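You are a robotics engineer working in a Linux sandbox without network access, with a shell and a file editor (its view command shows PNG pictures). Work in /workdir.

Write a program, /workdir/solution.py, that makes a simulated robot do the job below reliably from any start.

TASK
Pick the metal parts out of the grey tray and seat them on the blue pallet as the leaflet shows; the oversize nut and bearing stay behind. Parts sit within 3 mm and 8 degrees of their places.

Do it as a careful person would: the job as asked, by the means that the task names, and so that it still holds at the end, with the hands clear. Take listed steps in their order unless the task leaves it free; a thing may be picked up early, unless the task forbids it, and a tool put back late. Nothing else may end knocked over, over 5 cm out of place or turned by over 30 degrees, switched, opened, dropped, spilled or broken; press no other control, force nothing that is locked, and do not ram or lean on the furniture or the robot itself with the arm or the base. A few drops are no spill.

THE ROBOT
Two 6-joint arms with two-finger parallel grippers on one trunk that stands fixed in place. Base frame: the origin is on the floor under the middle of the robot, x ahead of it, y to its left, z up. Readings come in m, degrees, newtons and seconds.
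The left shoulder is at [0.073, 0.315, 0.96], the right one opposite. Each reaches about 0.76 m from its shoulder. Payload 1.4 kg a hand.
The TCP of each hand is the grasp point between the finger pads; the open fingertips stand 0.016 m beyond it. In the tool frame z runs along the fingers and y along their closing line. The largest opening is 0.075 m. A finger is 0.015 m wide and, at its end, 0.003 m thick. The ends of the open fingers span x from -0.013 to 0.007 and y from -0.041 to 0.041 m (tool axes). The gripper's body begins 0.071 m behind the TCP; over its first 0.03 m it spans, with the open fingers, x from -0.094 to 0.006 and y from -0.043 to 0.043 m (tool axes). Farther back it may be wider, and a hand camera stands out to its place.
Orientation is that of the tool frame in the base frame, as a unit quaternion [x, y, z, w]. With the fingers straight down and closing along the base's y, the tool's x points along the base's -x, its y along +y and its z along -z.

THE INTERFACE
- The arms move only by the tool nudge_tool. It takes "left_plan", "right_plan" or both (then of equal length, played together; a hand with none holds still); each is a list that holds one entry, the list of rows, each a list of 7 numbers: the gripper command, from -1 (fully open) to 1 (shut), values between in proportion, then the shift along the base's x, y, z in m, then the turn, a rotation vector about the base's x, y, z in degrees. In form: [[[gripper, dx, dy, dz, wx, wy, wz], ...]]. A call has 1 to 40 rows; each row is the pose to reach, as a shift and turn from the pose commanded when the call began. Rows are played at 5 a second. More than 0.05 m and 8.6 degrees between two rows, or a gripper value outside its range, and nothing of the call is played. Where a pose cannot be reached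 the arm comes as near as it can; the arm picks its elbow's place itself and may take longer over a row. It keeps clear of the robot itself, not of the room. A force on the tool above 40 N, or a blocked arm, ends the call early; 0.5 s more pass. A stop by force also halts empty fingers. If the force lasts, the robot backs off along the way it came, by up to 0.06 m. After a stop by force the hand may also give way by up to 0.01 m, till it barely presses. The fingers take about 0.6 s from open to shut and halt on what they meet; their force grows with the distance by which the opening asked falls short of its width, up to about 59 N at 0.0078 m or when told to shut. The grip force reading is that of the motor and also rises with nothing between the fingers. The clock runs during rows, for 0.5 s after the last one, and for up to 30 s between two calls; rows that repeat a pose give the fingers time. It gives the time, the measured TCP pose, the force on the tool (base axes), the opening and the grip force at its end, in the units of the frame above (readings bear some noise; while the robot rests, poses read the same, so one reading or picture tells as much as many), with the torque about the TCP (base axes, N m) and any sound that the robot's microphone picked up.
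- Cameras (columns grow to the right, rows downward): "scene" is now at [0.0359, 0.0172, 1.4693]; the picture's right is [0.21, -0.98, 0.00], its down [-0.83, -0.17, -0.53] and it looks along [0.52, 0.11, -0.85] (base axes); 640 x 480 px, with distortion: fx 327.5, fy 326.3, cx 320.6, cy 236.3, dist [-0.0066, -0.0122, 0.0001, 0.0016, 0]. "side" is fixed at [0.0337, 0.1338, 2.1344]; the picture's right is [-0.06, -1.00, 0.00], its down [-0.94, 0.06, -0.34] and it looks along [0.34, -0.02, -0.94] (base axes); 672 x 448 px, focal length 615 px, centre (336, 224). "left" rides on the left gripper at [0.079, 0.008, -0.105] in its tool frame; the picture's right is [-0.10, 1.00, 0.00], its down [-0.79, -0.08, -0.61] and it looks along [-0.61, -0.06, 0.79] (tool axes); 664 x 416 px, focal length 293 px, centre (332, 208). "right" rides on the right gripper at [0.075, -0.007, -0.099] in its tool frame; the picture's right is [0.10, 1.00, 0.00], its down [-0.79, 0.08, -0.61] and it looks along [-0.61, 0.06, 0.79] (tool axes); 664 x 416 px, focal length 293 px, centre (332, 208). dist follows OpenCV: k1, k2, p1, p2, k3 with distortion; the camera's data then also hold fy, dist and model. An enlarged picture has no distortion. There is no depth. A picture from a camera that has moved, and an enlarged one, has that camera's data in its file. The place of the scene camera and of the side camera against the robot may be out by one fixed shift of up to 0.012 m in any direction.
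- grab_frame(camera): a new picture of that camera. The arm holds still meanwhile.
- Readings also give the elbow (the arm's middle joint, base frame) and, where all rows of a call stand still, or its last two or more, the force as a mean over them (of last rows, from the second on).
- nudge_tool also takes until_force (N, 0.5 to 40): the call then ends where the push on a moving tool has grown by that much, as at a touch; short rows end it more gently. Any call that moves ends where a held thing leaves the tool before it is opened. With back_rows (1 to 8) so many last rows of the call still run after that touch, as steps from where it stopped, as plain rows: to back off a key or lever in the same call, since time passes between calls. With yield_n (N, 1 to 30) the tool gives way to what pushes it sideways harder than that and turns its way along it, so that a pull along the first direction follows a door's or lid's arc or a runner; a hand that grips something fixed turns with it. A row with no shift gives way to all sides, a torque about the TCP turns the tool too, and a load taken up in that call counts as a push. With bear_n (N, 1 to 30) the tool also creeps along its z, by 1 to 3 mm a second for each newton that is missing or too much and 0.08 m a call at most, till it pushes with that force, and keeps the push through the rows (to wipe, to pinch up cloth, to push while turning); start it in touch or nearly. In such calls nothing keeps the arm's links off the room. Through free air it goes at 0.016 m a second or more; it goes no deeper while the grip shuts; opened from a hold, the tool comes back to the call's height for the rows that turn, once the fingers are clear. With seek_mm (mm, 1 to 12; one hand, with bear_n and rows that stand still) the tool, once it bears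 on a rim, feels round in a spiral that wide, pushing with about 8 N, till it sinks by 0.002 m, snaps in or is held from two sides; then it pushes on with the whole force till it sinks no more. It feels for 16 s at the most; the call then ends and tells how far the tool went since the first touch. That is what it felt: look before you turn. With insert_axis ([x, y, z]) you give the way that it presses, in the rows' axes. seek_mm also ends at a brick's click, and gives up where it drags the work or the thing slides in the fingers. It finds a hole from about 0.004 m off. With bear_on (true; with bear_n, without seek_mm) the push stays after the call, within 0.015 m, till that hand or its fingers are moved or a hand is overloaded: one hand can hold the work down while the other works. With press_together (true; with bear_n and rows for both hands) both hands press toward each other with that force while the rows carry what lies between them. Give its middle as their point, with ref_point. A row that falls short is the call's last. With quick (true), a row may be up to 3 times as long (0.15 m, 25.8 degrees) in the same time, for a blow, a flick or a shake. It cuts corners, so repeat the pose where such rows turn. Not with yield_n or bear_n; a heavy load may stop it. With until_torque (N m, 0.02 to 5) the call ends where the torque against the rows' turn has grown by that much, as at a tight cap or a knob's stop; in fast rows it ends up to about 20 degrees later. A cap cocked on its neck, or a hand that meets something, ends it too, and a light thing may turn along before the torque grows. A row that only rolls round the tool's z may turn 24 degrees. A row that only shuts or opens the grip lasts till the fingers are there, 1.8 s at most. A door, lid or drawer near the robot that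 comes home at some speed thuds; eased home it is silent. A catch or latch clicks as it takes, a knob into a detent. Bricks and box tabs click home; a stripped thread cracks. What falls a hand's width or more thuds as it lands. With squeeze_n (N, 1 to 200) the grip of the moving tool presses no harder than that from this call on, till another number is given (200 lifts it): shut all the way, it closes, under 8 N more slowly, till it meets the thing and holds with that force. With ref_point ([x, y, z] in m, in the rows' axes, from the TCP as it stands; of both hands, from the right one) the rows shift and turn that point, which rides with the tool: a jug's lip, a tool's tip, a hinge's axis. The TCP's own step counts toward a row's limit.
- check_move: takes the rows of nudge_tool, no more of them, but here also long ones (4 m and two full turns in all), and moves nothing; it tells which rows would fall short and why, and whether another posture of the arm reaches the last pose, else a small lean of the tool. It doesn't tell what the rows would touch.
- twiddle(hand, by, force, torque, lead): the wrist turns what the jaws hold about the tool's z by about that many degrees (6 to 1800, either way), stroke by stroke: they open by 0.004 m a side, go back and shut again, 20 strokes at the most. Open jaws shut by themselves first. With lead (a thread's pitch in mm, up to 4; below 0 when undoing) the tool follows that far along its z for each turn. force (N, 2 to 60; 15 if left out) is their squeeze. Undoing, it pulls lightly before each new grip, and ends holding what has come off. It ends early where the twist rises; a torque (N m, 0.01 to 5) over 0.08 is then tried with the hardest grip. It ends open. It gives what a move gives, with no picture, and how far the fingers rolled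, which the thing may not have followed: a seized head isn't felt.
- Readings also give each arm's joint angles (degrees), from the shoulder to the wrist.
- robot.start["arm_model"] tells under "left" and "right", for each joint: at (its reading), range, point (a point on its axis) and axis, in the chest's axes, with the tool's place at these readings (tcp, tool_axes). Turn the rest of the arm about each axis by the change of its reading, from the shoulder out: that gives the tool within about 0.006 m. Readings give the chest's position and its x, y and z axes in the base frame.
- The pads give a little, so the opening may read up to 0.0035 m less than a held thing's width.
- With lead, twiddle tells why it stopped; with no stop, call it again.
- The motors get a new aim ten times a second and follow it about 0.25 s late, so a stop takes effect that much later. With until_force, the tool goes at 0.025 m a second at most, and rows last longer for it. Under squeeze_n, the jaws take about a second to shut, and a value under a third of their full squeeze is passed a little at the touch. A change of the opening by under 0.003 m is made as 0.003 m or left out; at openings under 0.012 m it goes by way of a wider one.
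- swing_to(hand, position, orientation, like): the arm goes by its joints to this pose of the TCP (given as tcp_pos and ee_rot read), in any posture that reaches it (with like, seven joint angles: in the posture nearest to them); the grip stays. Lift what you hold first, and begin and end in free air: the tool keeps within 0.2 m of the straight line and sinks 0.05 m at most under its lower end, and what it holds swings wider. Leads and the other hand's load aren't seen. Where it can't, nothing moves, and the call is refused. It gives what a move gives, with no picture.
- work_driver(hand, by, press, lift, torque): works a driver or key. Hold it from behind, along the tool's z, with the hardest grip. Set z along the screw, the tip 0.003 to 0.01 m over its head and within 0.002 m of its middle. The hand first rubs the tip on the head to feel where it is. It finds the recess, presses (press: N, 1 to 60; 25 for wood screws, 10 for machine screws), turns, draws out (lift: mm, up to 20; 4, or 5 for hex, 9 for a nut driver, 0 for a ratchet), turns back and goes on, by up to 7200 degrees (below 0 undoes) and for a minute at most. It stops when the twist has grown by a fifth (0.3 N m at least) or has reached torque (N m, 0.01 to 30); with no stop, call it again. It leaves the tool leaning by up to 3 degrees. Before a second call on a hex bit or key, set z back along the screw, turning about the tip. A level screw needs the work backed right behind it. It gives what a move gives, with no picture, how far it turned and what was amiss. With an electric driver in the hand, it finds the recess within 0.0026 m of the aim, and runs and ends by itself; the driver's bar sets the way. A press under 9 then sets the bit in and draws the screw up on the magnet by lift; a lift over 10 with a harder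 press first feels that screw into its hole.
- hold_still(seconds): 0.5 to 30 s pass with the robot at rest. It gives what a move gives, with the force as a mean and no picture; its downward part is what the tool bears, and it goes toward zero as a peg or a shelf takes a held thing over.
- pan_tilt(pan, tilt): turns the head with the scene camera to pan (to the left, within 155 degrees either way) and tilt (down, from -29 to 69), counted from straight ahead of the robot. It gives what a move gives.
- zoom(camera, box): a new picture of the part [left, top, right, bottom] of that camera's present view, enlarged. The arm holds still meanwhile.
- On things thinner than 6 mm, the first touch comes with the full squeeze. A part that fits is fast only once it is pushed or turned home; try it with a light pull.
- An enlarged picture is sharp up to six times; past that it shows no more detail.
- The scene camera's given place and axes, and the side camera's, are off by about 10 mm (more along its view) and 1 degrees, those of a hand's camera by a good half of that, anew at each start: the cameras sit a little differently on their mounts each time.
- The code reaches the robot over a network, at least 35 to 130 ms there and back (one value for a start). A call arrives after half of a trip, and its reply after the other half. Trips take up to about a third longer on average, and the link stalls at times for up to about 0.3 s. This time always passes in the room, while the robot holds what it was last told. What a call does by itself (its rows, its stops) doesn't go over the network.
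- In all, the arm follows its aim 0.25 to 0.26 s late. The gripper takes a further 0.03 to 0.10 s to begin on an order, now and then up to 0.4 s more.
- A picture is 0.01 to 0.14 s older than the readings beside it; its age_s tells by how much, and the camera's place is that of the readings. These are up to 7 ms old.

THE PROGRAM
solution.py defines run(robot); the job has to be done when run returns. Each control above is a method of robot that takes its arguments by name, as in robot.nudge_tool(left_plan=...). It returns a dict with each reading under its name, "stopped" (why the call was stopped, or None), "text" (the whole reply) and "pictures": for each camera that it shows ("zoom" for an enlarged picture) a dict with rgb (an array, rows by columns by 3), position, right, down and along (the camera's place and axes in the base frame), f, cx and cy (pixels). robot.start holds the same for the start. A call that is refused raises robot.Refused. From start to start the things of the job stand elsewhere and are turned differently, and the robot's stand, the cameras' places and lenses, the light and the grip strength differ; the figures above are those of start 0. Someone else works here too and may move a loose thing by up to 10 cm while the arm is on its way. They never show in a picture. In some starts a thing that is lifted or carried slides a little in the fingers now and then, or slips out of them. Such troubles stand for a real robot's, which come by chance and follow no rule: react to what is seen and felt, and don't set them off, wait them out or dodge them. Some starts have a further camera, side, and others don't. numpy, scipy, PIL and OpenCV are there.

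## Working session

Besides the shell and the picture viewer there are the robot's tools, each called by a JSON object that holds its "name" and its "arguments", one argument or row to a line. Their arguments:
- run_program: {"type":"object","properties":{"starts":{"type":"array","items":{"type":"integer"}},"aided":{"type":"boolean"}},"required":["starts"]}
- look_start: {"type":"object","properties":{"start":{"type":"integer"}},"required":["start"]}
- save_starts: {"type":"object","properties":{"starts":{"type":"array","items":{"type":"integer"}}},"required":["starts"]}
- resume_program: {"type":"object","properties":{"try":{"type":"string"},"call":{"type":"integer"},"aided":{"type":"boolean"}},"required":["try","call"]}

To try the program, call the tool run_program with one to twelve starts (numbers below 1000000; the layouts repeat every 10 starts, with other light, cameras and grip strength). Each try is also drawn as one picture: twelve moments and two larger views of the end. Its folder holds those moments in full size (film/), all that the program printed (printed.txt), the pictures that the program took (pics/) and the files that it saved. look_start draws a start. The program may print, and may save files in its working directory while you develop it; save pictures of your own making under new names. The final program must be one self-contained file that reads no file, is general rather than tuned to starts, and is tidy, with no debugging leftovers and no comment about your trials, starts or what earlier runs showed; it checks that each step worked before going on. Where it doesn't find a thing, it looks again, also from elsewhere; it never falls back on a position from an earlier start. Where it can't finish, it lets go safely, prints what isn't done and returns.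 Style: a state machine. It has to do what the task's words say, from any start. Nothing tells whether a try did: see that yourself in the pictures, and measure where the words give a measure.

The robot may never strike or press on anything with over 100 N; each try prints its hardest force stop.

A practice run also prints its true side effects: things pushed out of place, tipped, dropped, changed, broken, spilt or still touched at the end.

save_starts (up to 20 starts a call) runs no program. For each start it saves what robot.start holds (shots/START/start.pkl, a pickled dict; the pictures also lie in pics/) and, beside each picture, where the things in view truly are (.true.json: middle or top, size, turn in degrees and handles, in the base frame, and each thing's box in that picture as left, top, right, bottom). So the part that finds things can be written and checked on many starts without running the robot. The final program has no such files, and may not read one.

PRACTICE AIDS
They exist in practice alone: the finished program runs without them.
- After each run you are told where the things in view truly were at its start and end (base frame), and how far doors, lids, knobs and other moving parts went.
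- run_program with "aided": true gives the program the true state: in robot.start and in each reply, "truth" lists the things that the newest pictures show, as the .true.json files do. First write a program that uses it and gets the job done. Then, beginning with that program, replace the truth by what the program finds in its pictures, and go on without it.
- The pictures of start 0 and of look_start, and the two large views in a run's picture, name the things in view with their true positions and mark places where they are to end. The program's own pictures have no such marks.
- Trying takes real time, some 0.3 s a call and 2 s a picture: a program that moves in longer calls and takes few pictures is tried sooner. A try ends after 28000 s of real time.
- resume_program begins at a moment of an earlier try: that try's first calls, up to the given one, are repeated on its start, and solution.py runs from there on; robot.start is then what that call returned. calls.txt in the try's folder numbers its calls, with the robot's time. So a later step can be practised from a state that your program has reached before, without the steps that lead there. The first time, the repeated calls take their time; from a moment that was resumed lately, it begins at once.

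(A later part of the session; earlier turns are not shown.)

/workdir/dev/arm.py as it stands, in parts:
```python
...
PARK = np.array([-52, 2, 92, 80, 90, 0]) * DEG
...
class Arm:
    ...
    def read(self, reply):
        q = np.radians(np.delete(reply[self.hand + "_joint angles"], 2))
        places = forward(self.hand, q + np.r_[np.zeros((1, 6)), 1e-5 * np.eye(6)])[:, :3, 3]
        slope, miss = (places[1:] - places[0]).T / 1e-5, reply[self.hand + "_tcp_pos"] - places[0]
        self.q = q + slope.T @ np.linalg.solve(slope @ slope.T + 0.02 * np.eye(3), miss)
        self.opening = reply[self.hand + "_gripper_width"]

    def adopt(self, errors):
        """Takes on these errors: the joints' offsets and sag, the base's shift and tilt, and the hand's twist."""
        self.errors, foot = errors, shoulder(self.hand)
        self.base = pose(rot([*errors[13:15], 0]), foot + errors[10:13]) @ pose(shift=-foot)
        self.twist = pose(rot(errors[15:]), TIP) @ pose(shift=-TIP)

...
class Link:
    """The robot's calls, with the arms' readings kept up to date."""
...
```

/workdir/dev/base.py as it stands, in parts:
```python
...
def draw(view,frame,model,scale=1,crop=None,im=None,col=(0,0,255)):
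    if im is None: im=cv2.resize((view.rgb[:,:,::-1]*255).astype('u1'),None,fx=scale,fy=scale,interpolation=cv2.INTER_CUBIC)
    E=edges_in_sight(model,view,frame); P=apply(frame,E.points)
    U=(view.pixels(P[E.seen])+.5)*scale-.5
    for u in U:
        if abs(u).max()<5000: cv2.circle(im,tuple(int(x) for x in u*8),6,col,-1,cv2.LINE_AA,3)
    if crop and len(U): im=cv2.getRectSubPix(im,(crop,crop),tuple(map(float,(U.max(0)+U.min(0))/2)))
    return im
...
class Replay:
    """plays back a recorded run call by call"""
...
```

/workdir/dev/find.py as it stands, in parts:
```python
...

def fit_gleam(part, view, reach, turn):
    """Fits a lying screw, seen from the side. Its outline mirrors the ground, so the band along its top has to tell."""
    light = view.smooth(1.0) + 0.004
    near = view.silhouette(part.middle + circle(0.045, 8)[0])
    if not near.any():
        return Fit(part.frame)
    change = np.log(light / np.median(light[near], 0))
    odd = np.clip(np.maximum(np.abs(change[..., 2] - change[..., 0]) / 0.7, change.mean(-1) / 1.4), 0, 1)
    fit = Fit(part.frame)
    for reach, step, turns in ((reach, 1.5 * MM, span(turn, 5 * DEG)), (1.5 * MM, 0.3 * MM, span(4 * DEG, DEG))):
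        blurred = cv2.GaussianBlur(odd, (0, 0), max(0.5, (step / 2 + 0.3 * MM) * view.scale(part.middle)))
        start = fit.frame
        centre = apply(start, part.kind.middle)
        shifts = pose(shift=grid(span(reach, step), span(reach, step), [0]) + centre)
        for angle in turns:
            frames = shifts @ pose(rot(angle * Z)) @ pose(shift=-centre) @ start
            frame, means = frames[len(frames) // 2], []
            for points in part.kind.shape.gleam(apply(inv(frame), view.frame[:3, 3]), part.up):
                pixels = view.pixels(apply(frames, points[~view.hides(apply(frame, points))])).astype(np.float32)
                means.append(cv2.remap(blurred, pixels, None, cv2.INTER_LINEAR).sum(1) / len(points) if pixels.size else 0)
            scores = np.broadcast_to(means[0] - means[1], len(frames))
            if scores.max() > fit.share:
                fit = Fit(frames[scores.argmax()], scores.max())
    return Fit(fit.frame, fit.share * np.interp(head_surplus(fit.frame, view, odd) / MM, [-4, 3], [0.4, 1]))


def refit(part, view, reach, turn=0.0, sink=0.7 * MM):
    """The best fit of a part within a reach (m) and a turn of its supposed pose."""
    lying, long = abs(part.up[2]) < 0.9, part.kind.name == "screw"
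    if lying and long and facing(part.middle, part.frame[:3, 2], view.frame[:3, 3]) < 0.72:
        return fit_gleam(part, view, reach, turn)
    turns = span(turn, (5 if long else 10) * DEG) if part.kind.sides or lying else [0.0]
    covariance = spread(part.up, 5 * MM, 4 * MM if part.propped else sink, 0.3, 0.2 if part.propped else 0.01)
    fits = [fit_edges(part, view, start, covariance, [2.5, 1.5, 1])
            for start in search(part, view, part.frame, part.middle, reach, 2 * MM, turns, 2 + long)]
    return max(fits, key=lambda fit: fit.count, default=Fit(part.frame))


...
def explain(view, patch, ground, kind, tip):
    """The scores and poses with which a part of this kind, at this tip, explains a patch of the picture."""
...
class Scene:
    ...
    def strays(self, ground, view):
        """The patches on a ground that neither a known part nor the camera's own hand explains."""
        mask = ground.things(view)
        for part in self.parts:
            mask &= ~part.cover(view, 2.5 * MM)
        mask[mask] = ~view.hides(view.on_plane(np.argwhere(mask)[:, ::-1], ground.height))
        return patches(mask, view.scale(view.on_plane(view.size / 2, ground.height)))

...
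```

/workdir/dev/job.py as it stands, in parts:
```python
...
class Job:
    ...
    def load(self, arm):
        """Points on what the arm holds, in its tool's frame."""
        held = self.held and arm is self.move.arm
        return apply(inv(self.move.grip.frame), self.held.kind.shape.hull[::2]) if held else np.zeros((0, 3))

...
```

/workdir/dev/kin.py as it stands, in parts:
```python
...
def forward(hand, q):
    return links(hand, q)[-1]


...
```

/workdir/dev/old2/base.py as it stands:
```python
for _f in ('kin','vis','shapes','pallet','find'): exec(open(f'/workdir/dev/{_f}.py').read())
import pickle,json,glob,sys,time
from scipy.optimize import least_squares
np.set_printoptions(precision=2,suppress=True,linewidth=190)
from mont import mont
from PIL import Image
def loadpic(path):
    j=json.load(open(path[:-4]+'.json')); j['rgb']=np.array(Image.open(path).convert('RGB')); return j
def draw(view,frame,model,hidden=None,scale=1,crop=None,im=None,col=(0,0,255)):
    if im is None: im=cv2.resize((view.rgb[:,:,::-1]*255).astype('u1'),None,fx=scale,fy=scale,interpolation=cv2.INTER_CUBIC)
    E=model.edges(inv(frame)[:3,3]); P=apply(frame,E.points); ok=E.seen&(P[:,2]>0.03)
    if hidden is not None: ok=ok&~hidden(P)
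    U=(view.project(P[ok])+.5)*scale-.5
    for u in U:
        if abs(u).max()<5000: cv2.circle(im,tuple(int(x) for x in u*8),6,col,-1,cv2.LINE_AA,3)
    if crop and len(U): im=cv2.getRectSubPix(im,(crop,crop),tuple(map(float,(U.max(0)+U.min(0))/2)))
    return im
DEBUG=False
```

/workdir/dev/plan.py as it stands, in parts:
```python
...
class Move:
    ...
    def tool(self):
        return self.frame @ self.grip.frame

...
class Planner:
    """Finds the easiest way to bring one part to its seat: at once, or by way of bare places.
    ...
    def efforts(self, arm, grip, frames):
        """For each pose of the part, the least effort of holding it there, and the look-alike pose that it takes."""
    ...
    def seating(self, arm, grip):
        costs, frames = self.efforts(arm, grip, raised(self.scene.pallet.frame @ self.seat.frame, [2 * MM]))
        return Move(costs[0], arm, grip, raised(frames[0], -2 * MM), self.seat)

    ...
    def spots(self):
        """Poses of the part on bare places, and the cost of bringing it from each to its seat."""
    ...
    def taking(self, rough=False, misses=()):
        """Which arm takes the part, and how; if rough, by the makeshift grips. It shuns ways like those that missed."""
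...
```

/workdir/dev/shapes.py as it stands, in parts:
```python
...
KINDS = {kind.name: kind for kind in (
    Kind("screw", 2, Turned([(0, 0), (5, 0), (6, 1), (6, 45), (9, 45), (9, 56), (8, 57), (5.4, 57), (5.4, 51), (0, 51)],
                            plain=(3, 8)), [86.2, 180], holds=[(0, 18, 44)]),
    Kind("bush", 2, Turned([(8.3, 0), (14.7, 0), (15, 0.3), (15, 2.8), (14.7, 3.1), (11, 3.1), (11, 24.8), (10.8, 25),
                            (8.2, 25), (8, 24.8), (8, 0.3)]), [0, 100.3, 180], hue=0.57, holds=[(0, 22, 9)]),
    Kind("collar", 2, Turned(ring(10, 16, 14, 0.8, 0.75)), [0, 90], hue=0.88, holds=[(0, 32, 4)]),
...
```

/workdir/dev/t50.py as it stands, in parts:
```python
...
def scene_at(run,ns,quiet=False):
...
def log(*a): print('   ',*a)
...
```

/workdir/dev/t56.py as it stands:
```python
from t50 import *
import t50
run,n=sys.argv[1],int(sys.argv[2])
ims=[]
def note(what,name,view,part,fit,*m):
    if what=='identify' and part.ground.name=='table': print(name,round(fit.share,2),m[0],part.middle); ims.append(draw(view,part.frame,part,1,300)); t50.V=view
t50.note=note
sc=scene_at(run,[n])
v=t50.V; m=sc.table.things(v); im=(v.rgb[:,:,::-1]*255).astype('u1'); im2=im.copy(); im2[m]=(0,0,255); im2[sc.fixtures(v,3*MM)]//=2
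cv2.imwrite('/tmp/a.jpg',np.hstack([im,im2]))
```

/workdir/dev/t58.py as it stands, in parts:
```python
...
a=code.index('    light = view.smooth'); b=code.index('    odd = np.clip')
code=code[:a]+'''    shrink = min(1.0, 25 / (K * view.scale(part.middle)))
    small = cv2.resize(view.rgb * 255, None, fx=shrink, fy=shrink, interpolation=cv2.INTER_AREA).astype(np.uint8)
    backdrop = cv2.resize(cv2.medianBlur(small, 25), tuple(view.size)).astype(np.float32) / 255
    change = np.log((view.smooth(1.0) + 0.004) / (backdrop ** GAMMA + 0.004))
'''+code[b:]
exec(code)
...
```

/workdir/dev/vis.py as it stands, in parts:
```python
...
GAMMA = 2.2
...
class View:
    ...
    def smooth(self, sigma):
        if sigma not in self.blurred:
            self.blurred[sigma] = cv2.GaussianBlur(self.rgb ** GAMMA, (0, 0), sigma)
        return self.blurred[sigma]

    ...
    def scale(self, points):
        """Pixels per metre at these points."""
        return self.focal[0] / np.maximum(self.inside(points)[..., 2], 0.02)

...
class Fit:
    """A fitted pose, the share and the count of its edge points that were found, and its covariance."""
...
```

```bash
cd /workdir/dev; cat > t59.py <<'EOF'
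# scene + calibrated arms of a recorded run
from t50 import *
import t50
def restore(run,ns):
    sc=scene_at(run,ns); r=Replay('/workdir/runs/'+run); link=Link(r); R=pickle.load(open('/workdir/runs/'+run+'/rec.pkl','rb'))
    for a,d in zip(link.arms,R['arms']):
        a.mount=d['mount']; a.adopt(d['errors']); a.sightings=d['sightings']; qs=np.array([s[0] for s in a.sightings]); a.offset=(a.tool(qs)-forward(a.hand,qs))[:,:3,3].mean(0); a.q=PARK
    return sc,link
if __name__=='__main__':
    sc,link=restore('027_start74',[523])
    print([(p.kind.name,p.middle,p.frame[:3,0]) for p in sc.parts],sc.lumps,[a.offset for a in link.arms])
    seat=[s for s in sc.pallet.seats if s.kind.name=='nut' and not s.filled][0]; part=[p for p in sc.parts if p.kind.name=='nut'][0]
    pl=Planner(link.arms,sc,part,seat)
    for a in link.arms:
        for g in pl.grips:
            print(a.hand,round(math.degrees(math.copysign(math.acos(min(1,-g.frame[2,2])),-g.frame[2,0]))),g.width,pl.efforts(a,g,part.frame[None])[0],pl.seating(a,g).cost)
    print(len(pl.spots[0]),pl.spots[1].min())
    print(pl.taking().cost)
EOF
export OMP_NUM_THREADS=1; python t59.py
```

```text
027_start74 14 True 12s missing [] filled 0 [('nut', 'tray', array([0.462, 0.302, 0.819]), 0)]
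027_start74 525 False 1s missing [] filled 0 [('nut', 'tray', array([0.462, 0.302, 0.819]), 0)]
[('key', array([0.448, 0.049, 0.818]), array([0.987, 0.158, 0.005])), ('oversize bearing', array([0.59 , 0.095, 0.818]), array([ 0.76 ,  0.649, -0.001])), ('bearing', array([0.462, 0.238, 0.819]), array([ 0.259,  0.966, -0.001])), ('screw', array([0.517, 0.055, 0.82 ]), array([-0.802,  0.597,  0.   ])), ('bush', array([0.529, 0.13 , 0.824]), array([ 0.888,  0.461, -0.002])), ('pulley', array([0.529, 0.202, 0.825]), array([ 0.952,  0.306, -0.004])), ('key', array([0.605, 0.218, 0.818]), array([-0.837,  0.547, -0.   ])), ('nut', array([0.61 , 0.157, 0.818]), array([-0.936,  0.352,  0.003])), ('bush', array([0.617, 0.287, 0.824]), array([ 0.862,  0.507, -0.   ])), ('screw', array([0.541, 0.28 , 0.82 ]), array([0.92 , 0.391, 0.   ])), ('oversize nut', array([0.444, 0.115, 0.821]), array([-0.967,  0.256, -0.   ])), ('collar', array([0.593, 0.028, 0.819]), array([ 0.877,  0.481, -0.   ])), ('collar', array([0.463, 0.172, 0.819]), array([0.991, 0.131, 0.001])), ('nut', array([0.462, 0.302, 0.819]), array([ 0.583, -0.812,  0.008]))] [] [array([0.009, 0.008, 0.001]), array([-0.003,  0.002,  0.011])]
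left -32 0.024 [inf] inf
left -22 0.024 [1.417] inf
left -12 0.024 [inf] inf
left 0 0.024 [inf] inf
left 12 0.024 [inf] inf
left 22 0.024 [0.522] inf
left 32 0.024 [0.903] inf
right -32 0.024 [inf] inf
right -22 0.024 [inf] inf
right -12 0.024 [inf] inf
right 0 0.024 [inf] inf
right 12 0.024 [inf] inf
right 22 0.024 [inf] inf
right 32 0.024 [inf] 0.928514436886372
191 4.840242048675039
5.807121786419036
```

```bash
cd /workdir/dev; cat > t60.py <<'EOF'
from t59 import *
R=pickle.load(open('/workdir/runs/027_start74/rec.pkl','rb'))
for v in R['views']:
    if v['what']=='still' and v['name']=='nut' and v['fit'][1,3]>.25: print(v['n'],round(v['share'],2),v['fit'][:3,3],v['fit'][:3,2])
for n in R['notes']:
    if n[1]=='identify' and n[2]=='nut' and n[3]>.4: print(n)
EOF
export OMP_NUM_THREADS=1; python t60.py; grep -n "swept\|on top" ../runs/027_start74/log.txt; sed -n '/^class Kind/,$p' shapes.py
```

```text
71 0.8 [0.463 0.303 0.811] [0.005 0.    1.   ]
93 0.77 [0.463 0.303 0.81 ] [-0.002  0.005  1.   ]
124 0.8 [0.464 0.304 0.809] [ 0.001 -0.002  1.   ]
147 0.77 [0.465 0.305 0.808] [-0.004 -0.002  1.   ]
179 0.8 [0.466 0.305 0.807] [-0.005 -0.     1.   ]
201 0.77 [0.466 0.305 0.806] [-0.008  0.001  1.   ]
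228 0.79 [0.466 0.306 0.806] [-0.004 -0.007  1.   ]
249 0.77 [0.467 0.306 0.805] [-0.01  -0.003  1.   ]
276 0.79 [0.467 0.306 0.805] [-0.008 -0.007  1.   ]
298 0.77 [0.468 0.306 0.804] [-0.013 -0.009  1.   ]
323 0.8 [0.468 0.307 0.803] [-0.009 -0.012  1.   ]
345 0.77 [0.468 0.307 0.803] [-0.014 -0.012  1.   ]
374 0.8 [0.469 0.307 0.802] [-0.011 -0.014  1.   ]
398 0.78 [0.469 0.308 0.801] [-0.013 -0.015  1.   ]
424 0.8 [0.47  0.308 0.801] [-0.012 -0.023  1.   ]
447 0.79 [0.47  0.308 0.8  ] [-0.014 -0.023  1.   ]
475 0.78 [0.47  0.308 0.8  ] [-0.017 -0.02   1.   ]
497 0.79 [0.471 0.309 0.799] [-0.017 -0.023  1.   ]
527 0.78 [0.471 0.309 0.799] [-0.019 -0.02   1.   ]
530 0.79 [0.471 0.309 0.798] [-0.016 -0.026  1.   ]
533 0.79 [0.471 0.309 0.798] [-0.019 -0.024  1.   ]
536 0.79 [0.472 0.309 0.798] [-0.017 -0.027  0.999]
539 0.79 [0.472 0.31  0.798] [-0.021 -0.025  0.999]
542 0.79 [0.472 0.31  0.797] [-0.018 -0.029  0.999]
569 0.8 [0.472 0.31  0.796] [-0.017 -0.039  0.999]
590 0.77 [0.473 0.311 0.796] [ 0.002 -0.053  0.999]
619 0.76 [0.473 0.311 0.796] [-0.023 -0.031  0.999]
622 0.79 [0.473 0.311 0.795] [-0.022 -0.034  0.999]
625 0.8 [0.474 0.311 0.795] [-0.018 -0.044  0.999]
628 0.75 [0.474 0.312 0.794] [ 0.007 -0.062  0.998]
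631 0.74 [0.474 0.311 0.794] [-0.026 -0.034  0.999]
(20, 'identify', 'nut', np.float64(0.41512995343769515), (array([1.   , 0.773, 0.793, 0.248, 0.   ]),))
(21, 'identify', 'nut', np.float64(0.4990826658858169), (array([1.   , 1.   , 0.605, 0.499, 0.   ]),))
(21, 'identify', 'nut', np.float64(0.4459112619416634), (array([ 1.   ,  1.   ,  0.633,  0.357, 20.   ]),))
(21, 'identify', 'nut', np.float64(0.6560497634087445), (array([ 1.   ,  1.   ,  0.595,  0.525, 20.   ]),))
(21, 'identify', 'nut', np.float64(0.6905220360230715), (array([ 1.   ,  1.   ,  0.599,  0.552, 20.   ]),))
(21, 'identify', 'nut', np.float64(0.5735327022743344), (array([ 1.   ,  1.   ,  0.602,  0.459, 20.   ]),))
(21, 'identify', 'nut', np.float64(0.798364981731069), (array([1.   , 1.   , 0.571, 0.798, 0.   ]),))
class Kind:
    """A sort of part.

    count: how many of it the kit has. rests: the tips about its x (degrees) at which it lies still, the usual one first.
    sides: how many turns about its axis look alike (0 for a round part). hue: its green over its red, None for steel.
    holds: for each way to take it, the closing line's turn from its y (degrees), the width between the pads and the
    fingertips' height over its foot (mm).
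    """

    def __init__(self, name, count, shape, rests, sides=0, hue=None, holds=()):
        self.name, self.count, self.shape, self.rests = name, count, shape, np.radians(rests)
        self.sides, self.hue, self.holds = sides, hue, holds
        self.leans = np.radians([abs(rest - 20) for rest in rests if rest in (0, 180) and holds and name != "screw"])
        self.middle = shape.height / 2 * Z
        self.turns = pose(about(Z, np.linspace(0, 2 * math.pi, sides or 24, endpoint=False)))

    def can_bear(self, other):
        """Whether it is so wide and flat that a part of that kind may stay lying on it."""
        return other.leans.size and self.shape.radius > other.shape.radius + 3 * MM and self.shape.height < 20 * MM

    def resting(self, tip, yaws, places):
        """Its poses when it touches the ground at this tip, its middle over these points of the ground."""
        axes = about(X, tip)
        height = ((self.middle - self.shape.hull) @ axes[2]).max()
        return pose(about(Z, yaws) @ axes, places + height * Z) @ pose(shift=-self.middle)


KINDS = {kind.name: kind for kind in (
    Kind("screw", 2, Turned([(0, 0), (5, 0), (6, 1), (6, 45), (9, 45), (9, 56), (8, 57), (5.4, 57), (5.4, 51), (0, 51)],
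                            plain=(3, 8)), [86.2, 180], holds=[(0, 18, 44)]),
    Kind("bush", 2, Turned([(8.3, 0), (14.7, 0), (15, 0.3), (15, 2.8), (14.7, 3.1), (11, 3.1), (11, 24.8), (10.8, 25),
                            (8.2, 25), (8, 24.8), (8, 0.3)]), [0, 100.3, 180], hue=0.57, holds=[(0, 22, 9)]),
    Kind("collar", 2, Turned(ring(10, 16, 14, 0.8, 0.75)), [0, 90], hue=0.88, holds=[(0, 32, 4)]),
    Kind("pulley", 1, Turned([(5, 0), (19, 0), (19, 1), (17, 1), (17, 14), (19, 14), (19, 15), (11.2, 15), (11.2, 25.5),
                              (10.7, 26), (5.65, 26), (5, 25.35)], plain=(3, 4)), [0, 90, 127, 180], holds=[(0, 22, 17)]),
    Kind("bearing", 1, Turned(ring(10, 23.5, 14, 0.85, 1), marks=[(13.95, 14, BLUE_IN), (19.95, 14, BLUE_OUT)]), [0, 90],
         hue=0.36, holds=[(0, 47, 6.5)]),
    Kind("nut", 2, Nut(24, 13, 10.7, 0.5, 7.9, 7), [0, 90], 6, holds=[(0, 24, 6)]),
    Kind("key", 2, Key(56, 20, 12, 0.6), [0, 90], 2, holds=[(0, 20, 5), (90, 56, 5)]),
    Kind("oversize nut", 1, Nut(32, 18, 14.8, 0.53, 10.9, 9.6), [0], 6),
    Kind("oversize bearing", 1, Turned(ring(15, 27.5, 13, 1, 1), marks=[(19, 13, BRIGHT_IN), (24, 13, DARK_IN)]), [0]))}


class Part:
    """A part with its pose.

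    ground: what it lies loose on. sunk: how deep it stands in a pocket. propped: it leans or lies on something else.
    """

    def __init__(self, kind, frame, ground=None, sunk=0.0, propped=False):
        self.kind, self.frame, self.ground, self.sunk, self.propped = kind, frame, ground, sunk, propped
        self.handled = self.doubted = False

    @property
    def middle(self):
        return apply(self.frame, self.kind.middle)

    @property
    def up(self):
        return self.frame[2, :3]

    def edges(self, eye):
        """Its edges; its walls mirror the ground, so their outlines count for little."""
        edges = self.kind.shape.edges(eye)
        if self.sunk:
            edges.seen = edges.seen & (edges.points[:, 2] > self.sunk)
        if self.ground or self.sunk:
            heights = edges.points @ self.up
            faint = (heights < heights.min() + 1.6 * MM) | (np.abs(edges.along @ self.up) > 0.9)
            edges.weight = edges.weight * np.where(faint, 0.3, 1.0)
        return edges

    def cover(self, view, margin=0.0):
        return np.any([view.silhouette(apply(self.frame, piece), margin) for piece in self.kind.shape.pieces], 0)
```

```bash
cd /workdir/dev; cat ed.py; cat t54.py; cat vis.py
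```

```text
import sys
def sub(f,a,b):
    p='/workdir/dev/'+f; s=open(p).read()
    assert s.count(a)==1,(f,s.count(a),a[:80])
    open(p,'w').write(s.replace(a,b))
def between(f,a,z,b):
    """replace from the start of a up to (not including) z; z=None: to the end"""
    p='/workdir/dev/'+f; s=open(p).read()
    assert s.count(a)==1,(f,s.count(a),a[:80])
    i=s.index(a); j=len(s) if z is None else s.index(z,i+1)
    open(p,'w').write(s[:i]+b+s[j:])
exec(open('base.py').read())
O=pickle.load(open('/tmp/screws.pkl','rb'))
def load(o):
    v=View(dict(o['pic'],rgb=np.array(Image.open(o['file']).convert('RGB')))); v.frame=o['cam']; return v
def efit(part,view,reach,turn,sink=1.2*MM):
    turns=span(turn,5*DEG); cov=spread(part.up,5*MM,sink,.3,.01)
    fits=[fit_edges(part,view,s,cov,[2.5,1.5,1]) for s in search(part,view,part.frame,part.middle,reach,2*MM,turns,3)]
    return max(fits,key=lambda f:f.count)
def tile(view,frames,part,text,size=210):
    im=None
    for f,c in zip(frames,[(0,0,255),(0,255,0)]): im=draw(view,f,part,1,None,im,c)
    c=view.pixels(apply(frames[-1],[0,0,.035])); im=cv2.getRectSubPix(im,(size,size),tuple(map(float,c)))
    cv2.putText(im,text,(2,12),0,.42,(255,255,255),1); return im
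def sheet(ims,cols=8):
    ims=ims+[ims[0]*0]*(-len(ims)%cols); cv2.imwrite('/tmp/a.jpg',np.vstack([np.hstack(ims[i:i+cols]) for i in range(0,len(ims),cols)]))
if __name__=='__main__':
    S=[o for o in O if o['endon']>.5]; seen=collections.Counter(); ims=[]
    KINDS['screw'].shape.plain=(3,8)
    for o in S:
        seen[o['run'],o['ground']]+=1
        if seen[o['run'],o['ground']]>3: continue
        v=load(o); part=Part(KINDS['screw'],o['prior'],Ground(o['ground'],None)); f=efit(part,v,16*MM,10*DEG)
        d=step_between(o['fit'],f.frame); d=(apply(f.frame,[0,0,.051])-apply(o['fit'],[0,0,.051]))@o['fit'][:3,:3]*1e3
        ims.append(tile(v,[f.frame],part,'%s e%.1f g%.2f e%.2f %.0f,%.0f'%(o['run'][-2:],o['endon'],o['share'],f.share,length(d[:2]),d[2])))
    sheet(ims)

# ---------------------------------------------------------------- pictures

GAMMA = 2.2
ANY, BRIGHT_IN, DARK_IN, BLUE_IN, BLUE_OUT = range(5)


class View:
    """One picture with its lens, the camera's pose, and a test for what the camera's own hand hides."""

    def __init__(self, picture):
        self.rgb = np.ascontiguousarray(picture["rgb"][:, :, :3]).astype(np.float32) / 255
        self.focal = np.array([picture["f"], picture.get("fy", picture["f"])], float)
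        self.centre = np.array([picture["cx"], picture["cy"]], float)
        self.size = np.array(self.rgb.shape[1::-1])
        axes = np.array([picture["right"], picture["down"], picture["along"]], float).T
        self.frame = pose(Rotation.from_matrix(axes).as_matrix(), picture["position"])
        if picture.get("dist") is not None:
            lens = np.array([[self.focal[0], 0, self.centre[0]], [0, self.focal[1], self.centre[1]], [0, 0, 1]])
            self.rgb = cv2.undistort(self.rgb, lens, np.array(picture["dist"], float))
        self.blurred = {}
        self.hides = lambda points: np.zeros(len(points), bool)

    def smooth(self, sigma):
        if sigma not in self.blurred:
            self.blurred[sigma] = cv2.GaussianBlur(self.rgb ** GAMMA, (0, 0), sigma)
        return self.blurred[sigma]

    def inside(self, points):
        return (points - self.frame[:3, 3]) @ self.frame[:3, :3]

    def pixels(self, points):
        points = self.inside(points)
        return points[..., :2] / np.maximum(points[..., 2:], 1e-3) * self.focal + self.centre

    def scale(self, points):
        """Pixels per metre at these points."""
        return self.focal[0] / np.maximum(self.inside(points)[..., 2], 0.02)

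    def rays(self, pixels):
        flat = (np.asarray(pixels, float) - self.centre) / self.focal
        return np.concatenate([flat, np.ones_like(flat[..., :1])], -1)

    def on_plane(self, pixels, height):
        """Where the pixels' rays meet the level plane at that height."""
        rays = self.rays(pixels) @ self.frame[:3, :3].T
        return self.frame[:3, 3] + rays * (height - self.frame[2, 3]) / np.minimum(rays[..., 2:], -1e-3)

    def holds(self, pixels, margin=0.0):
        return ((pixels >= margin) & (pixels <= self.size - 1 - margin)).all(-1)

    def sample(self, pixels, sigma=0.7):
        pixels = np.asarray(pixels, np.float32)
        return cv2.remap(self.smooth(sigma), pixels[..., 0], pixels[..., 1], cv2.INTER_LINEAR,
                         borderMode=cv2.BORDER_REPLICATE)

    def silhouette(self, points, margin=0.0):
        """A mask of what the points' convex hull covers, widened by a margin (m)."""
        mask, depth = np.zeros(self.rgb.shape[:2], np.uint8), self.inside(points)[:, 2:] - 0.02
        front = depth[:, 0] > 0
        if front.any():
            ahead, share = points[front, None], depth[front, None] / (depth[front, None] - depth[~front])
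            points = np.vstack([points[front], *(ahead + share * (points[~front] - ahead))])
            outline = cv2.convexHull(np.round(np.clip(self.pixels(points), -3e4, 3e4) * 8).astype(np.int32))
            cv2.fillConvexPoly(mask, outline, 1, cv2.LINE_8, 3)
            if margin:
                width = 2 * min(round(margin * self.scale(points[:front.sum()].mean(0))), 99) + 1
                cv2.polylines(mask, [outline], True, 1, width, cv2.LINE_8, 3)
        return mask.astype(bool)

    def hide(self, mask, beyond=math.inf):
        """From now on, what lies under this mask of the picture, or beyond this distance, counts as hidden too."""
        earlier = self.hides

        def hides(points):
            columns, rows = np.clip(self.pixels(points), 0, self.size - 1).astype(int).T
            return earlier(points) | mask[rows, columns] | (length(points - self.frame[:3, 3]) > beyond)

        self.hides = hides


class Edges:
    """Sample points on a model's edges, each with the edge's run, its outer side and its look."""

    def __init__(self):
        self.groups = []

    def add(self, points, along, out, look, seen=True, weight=1.0):
        n = len(points)
        self.groups.append([np.broadcast_to(v, shape) for v, shape in (
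            (points, (n, 3)), (along, (n, 3)), (out, (n, 3)), (look, n), (seen, n), (weight, n))])

    def done(self):
        self.points, self.along, self.out, self.look, self.seen, self.weight = (
            np.concatenate(column) for column in zip(*self.groups))
        return self


def circle(radius, count):
    turn = (np.arange(count) + 0.5) * 2 * math.pi / count
    out = np.stack([np.cos(turn), np.sin(turn), 0 * turn], 1)
    return radius * out, out


def polygon(vertices, spacing, margin):
    """Points along a counter-clockwise polygon, clear of its corners, and their outward normals."""
    points, outs = [], []
    vertices = np.c_[vertices, np.zeros(len(vertices))]
    for a, b, count in zip(vertices, np.roll(vertices, -1, 0), spacing):
        run = unit(b - a)
        points.append(np.linspace(a + margin * run, b - margin * run, count))
        outs.append(np.tile(np.cross(run, Z), (count, 1)))
    return np.vstack(points), np.vstack(outs)


def rectangle(long, wide, counts, margin):
    return polygon(np.array([[1, -1], [1, 1], [-1, 1], [-1, -1]]) * [long / 2, wide / 2],
                   [counts[1], counts[0]] * 2, margin)


def hexagon(flats, count, margin):
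    turn = np.arange(6) * math.pi / 3
    return polygon(np.c_[np.cos(turn), np.sin(turn)] * flats / math.sqrt(3), [count] * 6, margin)


def stadium(long, wide, count):
    arc, out = circle(wide / 2, 2 * count)
    arc = arc + np.sign(out[:, :1]) * X * (long - wide) / 2
    run = np.linspace(-1, 1, count)[:, None] * X * (long - wide) / 2
    return (np.vstack([arc, run + Y * wide / 2, run - Y * wide / 2]),
            np.vstack([out, np.tile(Y, (count, 1)), np.tile(-Y, (count, 1))]))


def flanks(eye, radius, low, high, count):
    """The two outlines of an upright cylinder, seen from eye."""
    spread = math.acos(min(1.0, radius / max(math.hypot(eye[0], eye[1]), 1e-6)))
    turn = math.atan2(eye[1], eye[0]) + np.repeat([spread, -spread], count)
    out = np.stack([np.cos(turn), np.sin(turn), 0 * turn], 1)
    return radius * out + np.tile(np.linspace(low, high, count), 2)[:, None] * Z, out


def facing(points, normals, eye):
    return (unit(eye - points) * unit(normals)).sum(-1)


def behind_cylinder(points, eye, base, radius, height):
    """Which points an upright cylinder hides from eye."""
    start, run = points - base, eye - points
    rise = np.where(np.abs(run[:, 2]) < 1e-9, 1e-9, run[:, 2])
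    ends = np.clip(np.sort(np.stack([-start[:, 2] / rise, (height - start[:, 2]) / rise]), 0), 0, 1)
    step = np.clip(-(start[:, :2] * run[:, :2]).sum(1) / ((run[:, :2] ** 2).sum(1) + 1e-12), *ends)
    return (ends[1] > ends[0]) & (np.linalg.norm(start[:, :2] + step[:, None] * run[:, :2], axis=1) < radius)


def response(change, look):
    """How strongly a colour change, from the inner to the outer side, has the expected look."""
    light = change.mean(-1)
    blue = change[..., 2] - change[..., 0]
    look = look.reshape(look.shape + (1,) * (light.ndim - 1))
    return np.select([look == ANY, look == BRIGHT_IN, look == DARK_IN, look == BLUE_IN],
                     [np.sqrt((change ** 2).mean(-1)), -light, light, -0.7 * blue], 0.7 * blue)


def projected(view, frame, edges):
    """The edge points in the room and in the picture, and their outward normals in the picture."""
    points = apply(frame, edges.points)
    pixels = view.pixels(points)
    run = unit(view.pixels(points + 1e-4 * edges.along @ frame[:3, :3].T) - pixels)
    normals = run[:, ::-1] * [1, -1]
    outward = view.pixels(points + 1e-4 * edges.out @ frame[:3, :3].T) - pixels
    return points, pixels, normals * np.where((normals * outward).sum(1) < 0, -1, 1)[:, None]


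def edges_in_sight(model, view, frame):
    edges = model.edges(apply(inv(frame), view.frame[:3, 3]))
    points = apply(frame, edges.points)
    edges.seen = edges.seen & (view.inside(points)[:, 2] > 0.03) & ~view.hides(points)
    return edges


def find_edges(view, frame, edges, reach):
    """Searches across each model edge, by reach (m), for the picture's edge."""
    points, pixels, normals = projected(view, frame, edges)
    index = np.flatnonzero(edges.seen & view.holds(pixels, 4))
    if not len(index):
        return index, np.zeros((0, 2)), np.zeros((0, 2)), np.zeros(0)
    pixels, normals = pixels[index], normals[index]
    extent = np.clip(reach * view.scale(points[index]), 1.8, 40)
    half = int(np.ceil(extent.max())) + 2
    steps = np.arange(-half, half + 1.0)
    line = pixels[:, None] + steps[:, None] * normals[:, None]
    side = (normals[:, ::-1] * [1.2, -1.2])[:, None]
    profile = sum(view.sample(line + k * side) for k in (-1, 0, 1)) / 3
    levels = profile.mean(1, keepdims=True) + 0.004
    boost = np.where(edges.look[index, None, None] == ANY, (levels.max(-1, keepdims=True) / levels) ** (1 - 1 / GAMMA), 1)
    power = response((profile[:, 2:] - profile[:, :-2]) * boost, edges.look[index])
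    steps = steps[2:-2]
    middle = power[:, 1:-1]
    peak = (middle >= power[:, :-2]) & (middle >= power[:, 2:]) & (middle > 0)
    peak &= (np.abs(steps) <= extent[:, None]) & view.holds(line[:, 2:-2], 1)
    level = cv2.blur(profile.max(-1), (5, 1))[:, 2:-2]
    contrast = np.maximum(middle, 0) / (GAMMA * (level + 0.004) ** (1 - 1 / GAMMA))
    merit = peak * np.sqrt(contrast) * np.exp(-0.7 * (steps / extent[:, None]) ** 2)
    best, rows = merit.argmax(1), np.arange(len(index))
    before, top, after = (power[rows, best + k] for k in range(3))
    offset = steps[best] + np.clip(0.5 * (after - before) / np.maximum(2 * top - before - after, 1e-6), -0.5, 0.5)
    strength = np.clip((contrast[rows, best] - 0.015) / 0.06, 0, 1) * (merit[rows, best] > 0)
    return index, pixels + offset[:, None] * normals, normals, strength


class Fit:
    """A fitted pose, the share and the count of its edge points that were found, and its covariance."""

    def __init__(self, frame, share=0.0, count=0, covariance=None):
        self.frame, self.share, self.count, self.covariance = frame, share, count, covariance


def fit_edges(model, view, frame, covariance, reaches, prior=None):
    """Moves a model's pose until its edges lie on those of the picture, searching ever less far (reaches, mm).

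    covariance: how far the pose may lie from the prior, along and about the model's axes.
    """
    prior = frame if prior is None else prior
    stiffness = np.linalg.inv(covariance)
    result = Fit(frame)
    for reach in np.array(reaches) * MM:
        edges = edges_in_sight(model, view, frame)
        index, pixels, normals, strength = find_edges(view, frame, edges, reach)
        if (strength > 0).sum() < 6:
            return Fit(frame)
        points, weight, targets = edges.points[index], edges.weight[index], view.rays(pixels)[:, :2]
        for _ in range(4):
            inside = view.inside(apply(frame, points))
            depth = inside[:, 2]
            flat = inside[:, :2] / depth[:, None]
            miss = ((flat - targets) * normals).sum(1) * depth
            pull = np.c_[normals, -(normals * flat).sum(1)] @ view.frame[:3, :3].T @ frame[:3, :3]
            rows = np.c_[pull, np.cross(points, pull)]
            noise = np.hypot(0.5 * depth / view.focal[0], 0.12 * MM)
            width = np.maximum(noise * 1.5, reach * 0.3)
            trust = strength * weight / (1 + (miss / width) ** 2) ** 2 / np.maximum(noise, reach * 0.2) ** 2 / 3
            information = rows.T @ (rows * trust[:, None]) + stiffness
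            slope = rows.T @ (trust * miss) + stiffness @ step_between(prior, frame)
            frame = moved(frame, -np.linalg.solve(information, slope))
        good = strength * (np.abs(miss) < 2.5 * noise)
        result = Fit(frame, (good * weight).sum() / weight.sum(), good.sum(), np.linalg.inv(information))
    return result


def rank(model, view, frames, blur):
    """Scores many poses, all like the middle one, by the contrast across the model's edges, blurred by blur (m)."""
    frame = frames[len(frames) // 2]
    edges = edges_in_sight(model, view, frame)
    index = np.flatnonzero(edges.seen)
    index = index[::max(1, len(index) // 150)]
    if not len(index):
        return np.zeros(len(frames))
    normals = projected(view, frame, edges)[2][index]
    sigma = max(0.7, round(2 * blur * view.scale(frame[:3, 3])) / 2)
    pixels = np.clip(view.pixels(apply(frames, edges.points[index])), -100, 2000)
    inner, outer = (view.sample(pixels + k * sigma * normals, sigma) ** (1 / GAMMA) for k in (-1, 1))
    contrast = response((outer - inner).transpose(1, 0, 2), edges.look[index]).T
    return (np.tanh(np.maximum(contrast, 0) / 0.15) * view.holds(pixels) * edges.weight[index]).mean(1)


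def distinct(frames, scores, count, apart, radius):
    """The best poses that differ by more than apart, judged at the origin and at radius from it."""
    marks = apply(frames, radius * np.array([0 * X, X, Z]))
    scores, chosen = scores.copy(), []
    while len(chosen) < count and scores.max() > 0:
        best = scores.argmax()
        chosen.append(frames[best])
        scores[length(marks - marks[best]).max(1) < apart] = 0
    return chosen


def search(model, view, frame, centre, reach, step, turns=(0.0,), count=1):
    """The likeliest poses of a thing shifted over its ground and turned about centre."""
    shifts = pose(shift=grid(span(reach, step), span(reach, step), [0]) + centre)
    frames = [shifts @ pose(rot(turn * Z)) @ pose(shift=-centre) @ frame for turn in turns]
    scores = [rank(model, view, group, step / 2) for group in frames]
    return distinct(np.concatenate(frames), np.concatenate(scores), count, 2.2 * step, 0.02)


def spread(up, slide, sink, turn, tip):
    """The covariance of a pose: across and along the direction up (in its own frame), about it and off it."""
    upward = np.outer(up, up)
    covariance = np.zeros((6, 6))
    covariance[:3, :3] = slide ** 2 * (np.eye(3) - upward) + sink ** 2 * upward
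    covariance[3:, 3:] = tip ** 2 * (np.eye(3) - upward) + turn ** 2 * upward
    return covariance


def hinged(pivot, spreads):
    """The covariance of a pose that is unsure by these spreads along and about the axes of pivot, a frame inside it."""
    lever = np.kron(np.eye(2), pivot[:3, :3])
    lever[:3, 3:] = np.cross(np.eye(3), pivot[:3, 3]) @ pivot[:3, :3]
    return lever @ np.diag(np.square(spreads)) @ lever.T
```

```bash
cd /workdir/dev; export OMP_NUM_THREADS=1; python t56.py 027_start69 108; cat > t61.py <<'EOF'
import pickle,glob,numpy as np,collections
np.set_printoptions(precision=1,suppress=True)
# drift of untouched parts over the surveys
D=collections.defaultdict(list)
for f in sorted(glob.glob('/workdir/runs/02[67]_*/rec.pkl')):
    R=pickle.load(open(f,'rb')); tracks=[]
    for v in R['views']:
        if v['what']!='still' or v['ground']!='tray': continue
        t=next((t for t in tracks if t[0]==v['name'] and np.linalg.norm(t[1][-1][:3,3]-v['prior'][:3,3])<1e-6),None)
        if t is None: tracks.append((v['name'],[v['prior'],v['fit']]))
        else: t[1].append(v['fit'])
    for n,t in tracks:
        if len(t)>5: D[n].append([(t[-1][2,3]-t[0][2,3])*1e3,np.degrees(np.arccos(min(1,t[-1][2,:3]@t[0][2,:3]))),len(t)])
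for n,d in D.items(): d=np.array(d); print(n,len(d),np.percentile(d[:,0],[0,10,50,90,100]),np.percentile(d[:,1],[50,90,100]))
EOF
python t61.py
```

```text
027_start69 14 True 10s missing [] filled 0 []
screw 0.26 [ 1.     0.121  0.11   0.001 86.2  ] [ 0.326 -0.449  0.759]
screw 0.21 [ 1.     0.119  0.109  0.001 86.2  ] [ 0.329 -0.452  0.759]
screw 0.35 [  1.      0.659   0.627   0.15  180.   ] [ 0.329 -0.424  0.78 ]
      swept table ('screw', 180) 0.15 [ 337.248 -439.812  761.581]
027_start69 109 True 2s missing ['screw'] filled 0 []
```

View /tmp/a.jpg

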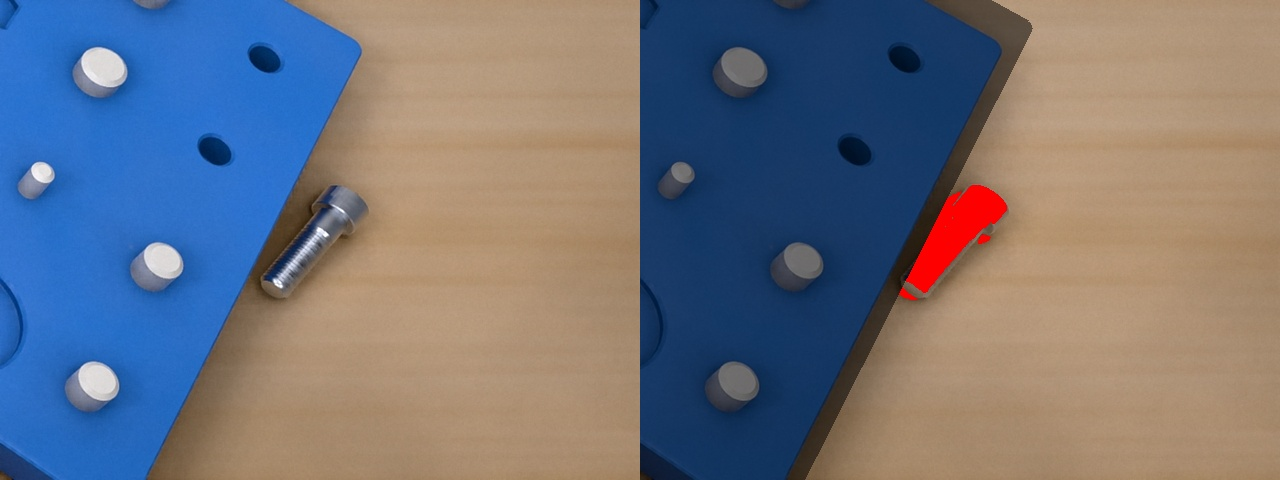

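```bash
cd /workdir/dev; sed -n '/def gleam/,/^class/p' shapes.py; cat t57.py; sed -i 's/v\[.what.\]!=.still. or v\[.ground.\]!=.tray./v["what"]!="still" or v["ground"]!="tray"/; s/t\[1\]\[-1\]\[:3,3\]-v\[.prior.\]\[:3,3\])<1e-6/t[1][-1][:3,3]-v["prior"][:3,3])<6e-3/' t61.py; export OMP_NUM_THREADS=1; python t61.py
```

```text
    def gleam(self, eye, up):
        """For one that lies on its side: the points that mirror the room above, and points just outside its outline."""
        inner, outer = [], []
        _, out = circle(1, 36)
        for (radius, low), (other, high) in zip(self.profile, self.profile[1:]):
            if radius == other and high > low + 0.5 * MM:
                toward = unit(eye - (low + high) / 2 * Z)
                shows = out[(out @ toward > 0.3) & (2 * (out @ toward) * (out @ up) - toward @ up > 0.25)]
                heights = np.linspace(low, high, int((high - low) / MM / 2) + 2)[:, None, None] * Z
                inner.append((radius * shows + heights).reshape(-1, 3))
                outer.append(flanks(eye, radius + 1.5 * MM, low, high, len(heights))[0])
        return np.vstack(inner), np.vstack(outer)


class Key(Solid):
# head-camera views of lying screws, from the 'still' notes
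exec(open('base.py').read())
out=[]
for f in sorted(glob.glob('/workdir/runs/02[23567]_*/rec.pkl')):
    r=Replay(f[:-8]); R=pickle.load(open(f,'rb')); last=[]
    for v in R['views']:
        if v['what']=='still' and v['name']=='screw' and abs(v['prior'][2,2])<.9:
            if any(length(v['fit'][:3,3]-l)<.004 for l in last): continue
            last.append(v['fit'][:3,3])
            g=max(j for j in range(v['n']) if r.log[j][0]=='grab_frame' and r.log[j][1]['camera']=='scene'); best=None
            for j in range(g+1,v['n']):
                p=r.log[j][2]['pictures'].get('zoom')
                if not p: continue
                q=v['cam'][:3,:3].T@(apply(v['fit'],[0,0,.03])-v['cam'][:3,3]); u=q[:2]/q[2]*p['f']+[p['cx'],p['cy']]
                if (u>0).all() and (u<[640,480]).all() and np.dot(p['along'],v['cam'][:3,2])>.9993 and (best is None or p['f']>best[0]): best=(p['f'],j,p)
            if best: out.append(dict(run=f.split('/')[-2],file=r.files[best[1]],pic=best[2],endon=0,**v))
pickle.dump(out,open('/tmp/screwsh.pkl','wb')); print(len(out),collections.Counter(o['ground'] for o in out))
bush 48 [0.  0.  0.1 0.1 0.2] [0.3 0.4 0.7]
oversize bearing 24 [-0.4 -0.3 -0.2 -0.2 -0.1] [0.3 0.6 0.8]
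bearing 24 [-0.4 -0.2 -0.1 -0.1 -0.1] [0.3 0.5 0.7]
key 48 [-0.2  0.5  1.   1.9  3.2] [2.2 2.6 3.1]
nut 48 [-16.8  -1.   -0.6  -0.3   0. ] [1.  1.5 2.6]
oversize nut 24 [-1.4 -0.8 -0.5  0.3  0.7] [1.1 1.4 1.5]
collar 48 [-0.2 -0.1 -0.1 -0.  -0. ] [0.4 0.7 0.8]
pulley 25 [-0.2 -0.1 -0.1  0.   0. ] [0.7 0.9 1. ]
```

```bash
cd /workdir/dev; cat > t62.py <<'EOF'
from t50 import *
import t50
V=[]
def note(what,name,view,part,fit,*m):
    if what=='identify' and part.ground.name=='table': V.append((view,part.ground))
t50.note=note
sc=scene_at('027_start69',[108]); v,g=V[0]
patch=sc.strays(sc.table,v)[0]
src=open('find.py').read(); i=src.index('def fit_gleam'); j=src.index('def refit'); code0=src[i:j].replace("    fit = Fit(part.frame)\n    for","    ODD.append(odd)\n    fit = Fit(part.frame)\n    for")
a=code0.index('    light = view.smooth'); b=code0.index('    odd = np.clip')
new=code0[:a]+'''    shrink = min(1.0, 25 / (K * view.scale(part.middle)))
    small = cv2.resize(view.rgb * 255, None, fx=shrink, fy=shrink, interpolation=cv2.INTER_AREA).astype(np.uint8)
    backdrop = cv2.resize(cv2.medianBlur(small, 25), tuple(view.size)).astype(np.float32) / 255
    change = np.log((view.smooth(1.0) + 0.004) / (backdrop ** GAMMA + 0.004))
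'''+code0[b:]
ims=[]
for code,K in((code0,0),(new,.05),(new,.07)):
    t50.ODD=[]; t50.K=K; exec(code,t50.__dict__)
    for s,p in t50.explain(v,patch,g,KINDS['screw'],KINDS['screw'].rests[0]):
        print(K,round(s,2),p.middle,p.frame[:3,2])
        im=cv2.cvtColor((t50.ODD[-1]*255).astype('u1'),cv2.COLOR_GRAY2BGR); im=draw(v,p.frame,p,1,None,im); ims.append(im[120:370,190:440])
cv2.imwrite('/tmp/a.jpg',np.hstack(ims))
EOF
export OMP_NUM_THREADS=1; python t62.py
```

```text
027_start69 14 True 10s missing [] filled 0 []
      swept table ('screw', 180) 0.15 [ 337.248 -439.812  761.581]
027_start69 109 True 2s missing ['screw'] filled 0 []
0 0.0 [ 0.326 -0.449  0.759] [-0.626  0.777  0.066]
0 0.0 [ 0.329 -0.452  0.759] [ 0.64  -0.766  0.066]
0.05 0.03 [ 0.341 -0.433  0.759] [-0.785  0.616  0.066]
0.05 0.01 [ 0.344 -0.434  0.759] [ 0.752 -0.656  0.066]
0.07 0.01 [ 0.342 -0.432  0.759] [-0.774  0.63   0.066]
0.07 0.0 [ 0.344 -0.434  0.759] [ 0.774 -0.63   0.066]
```

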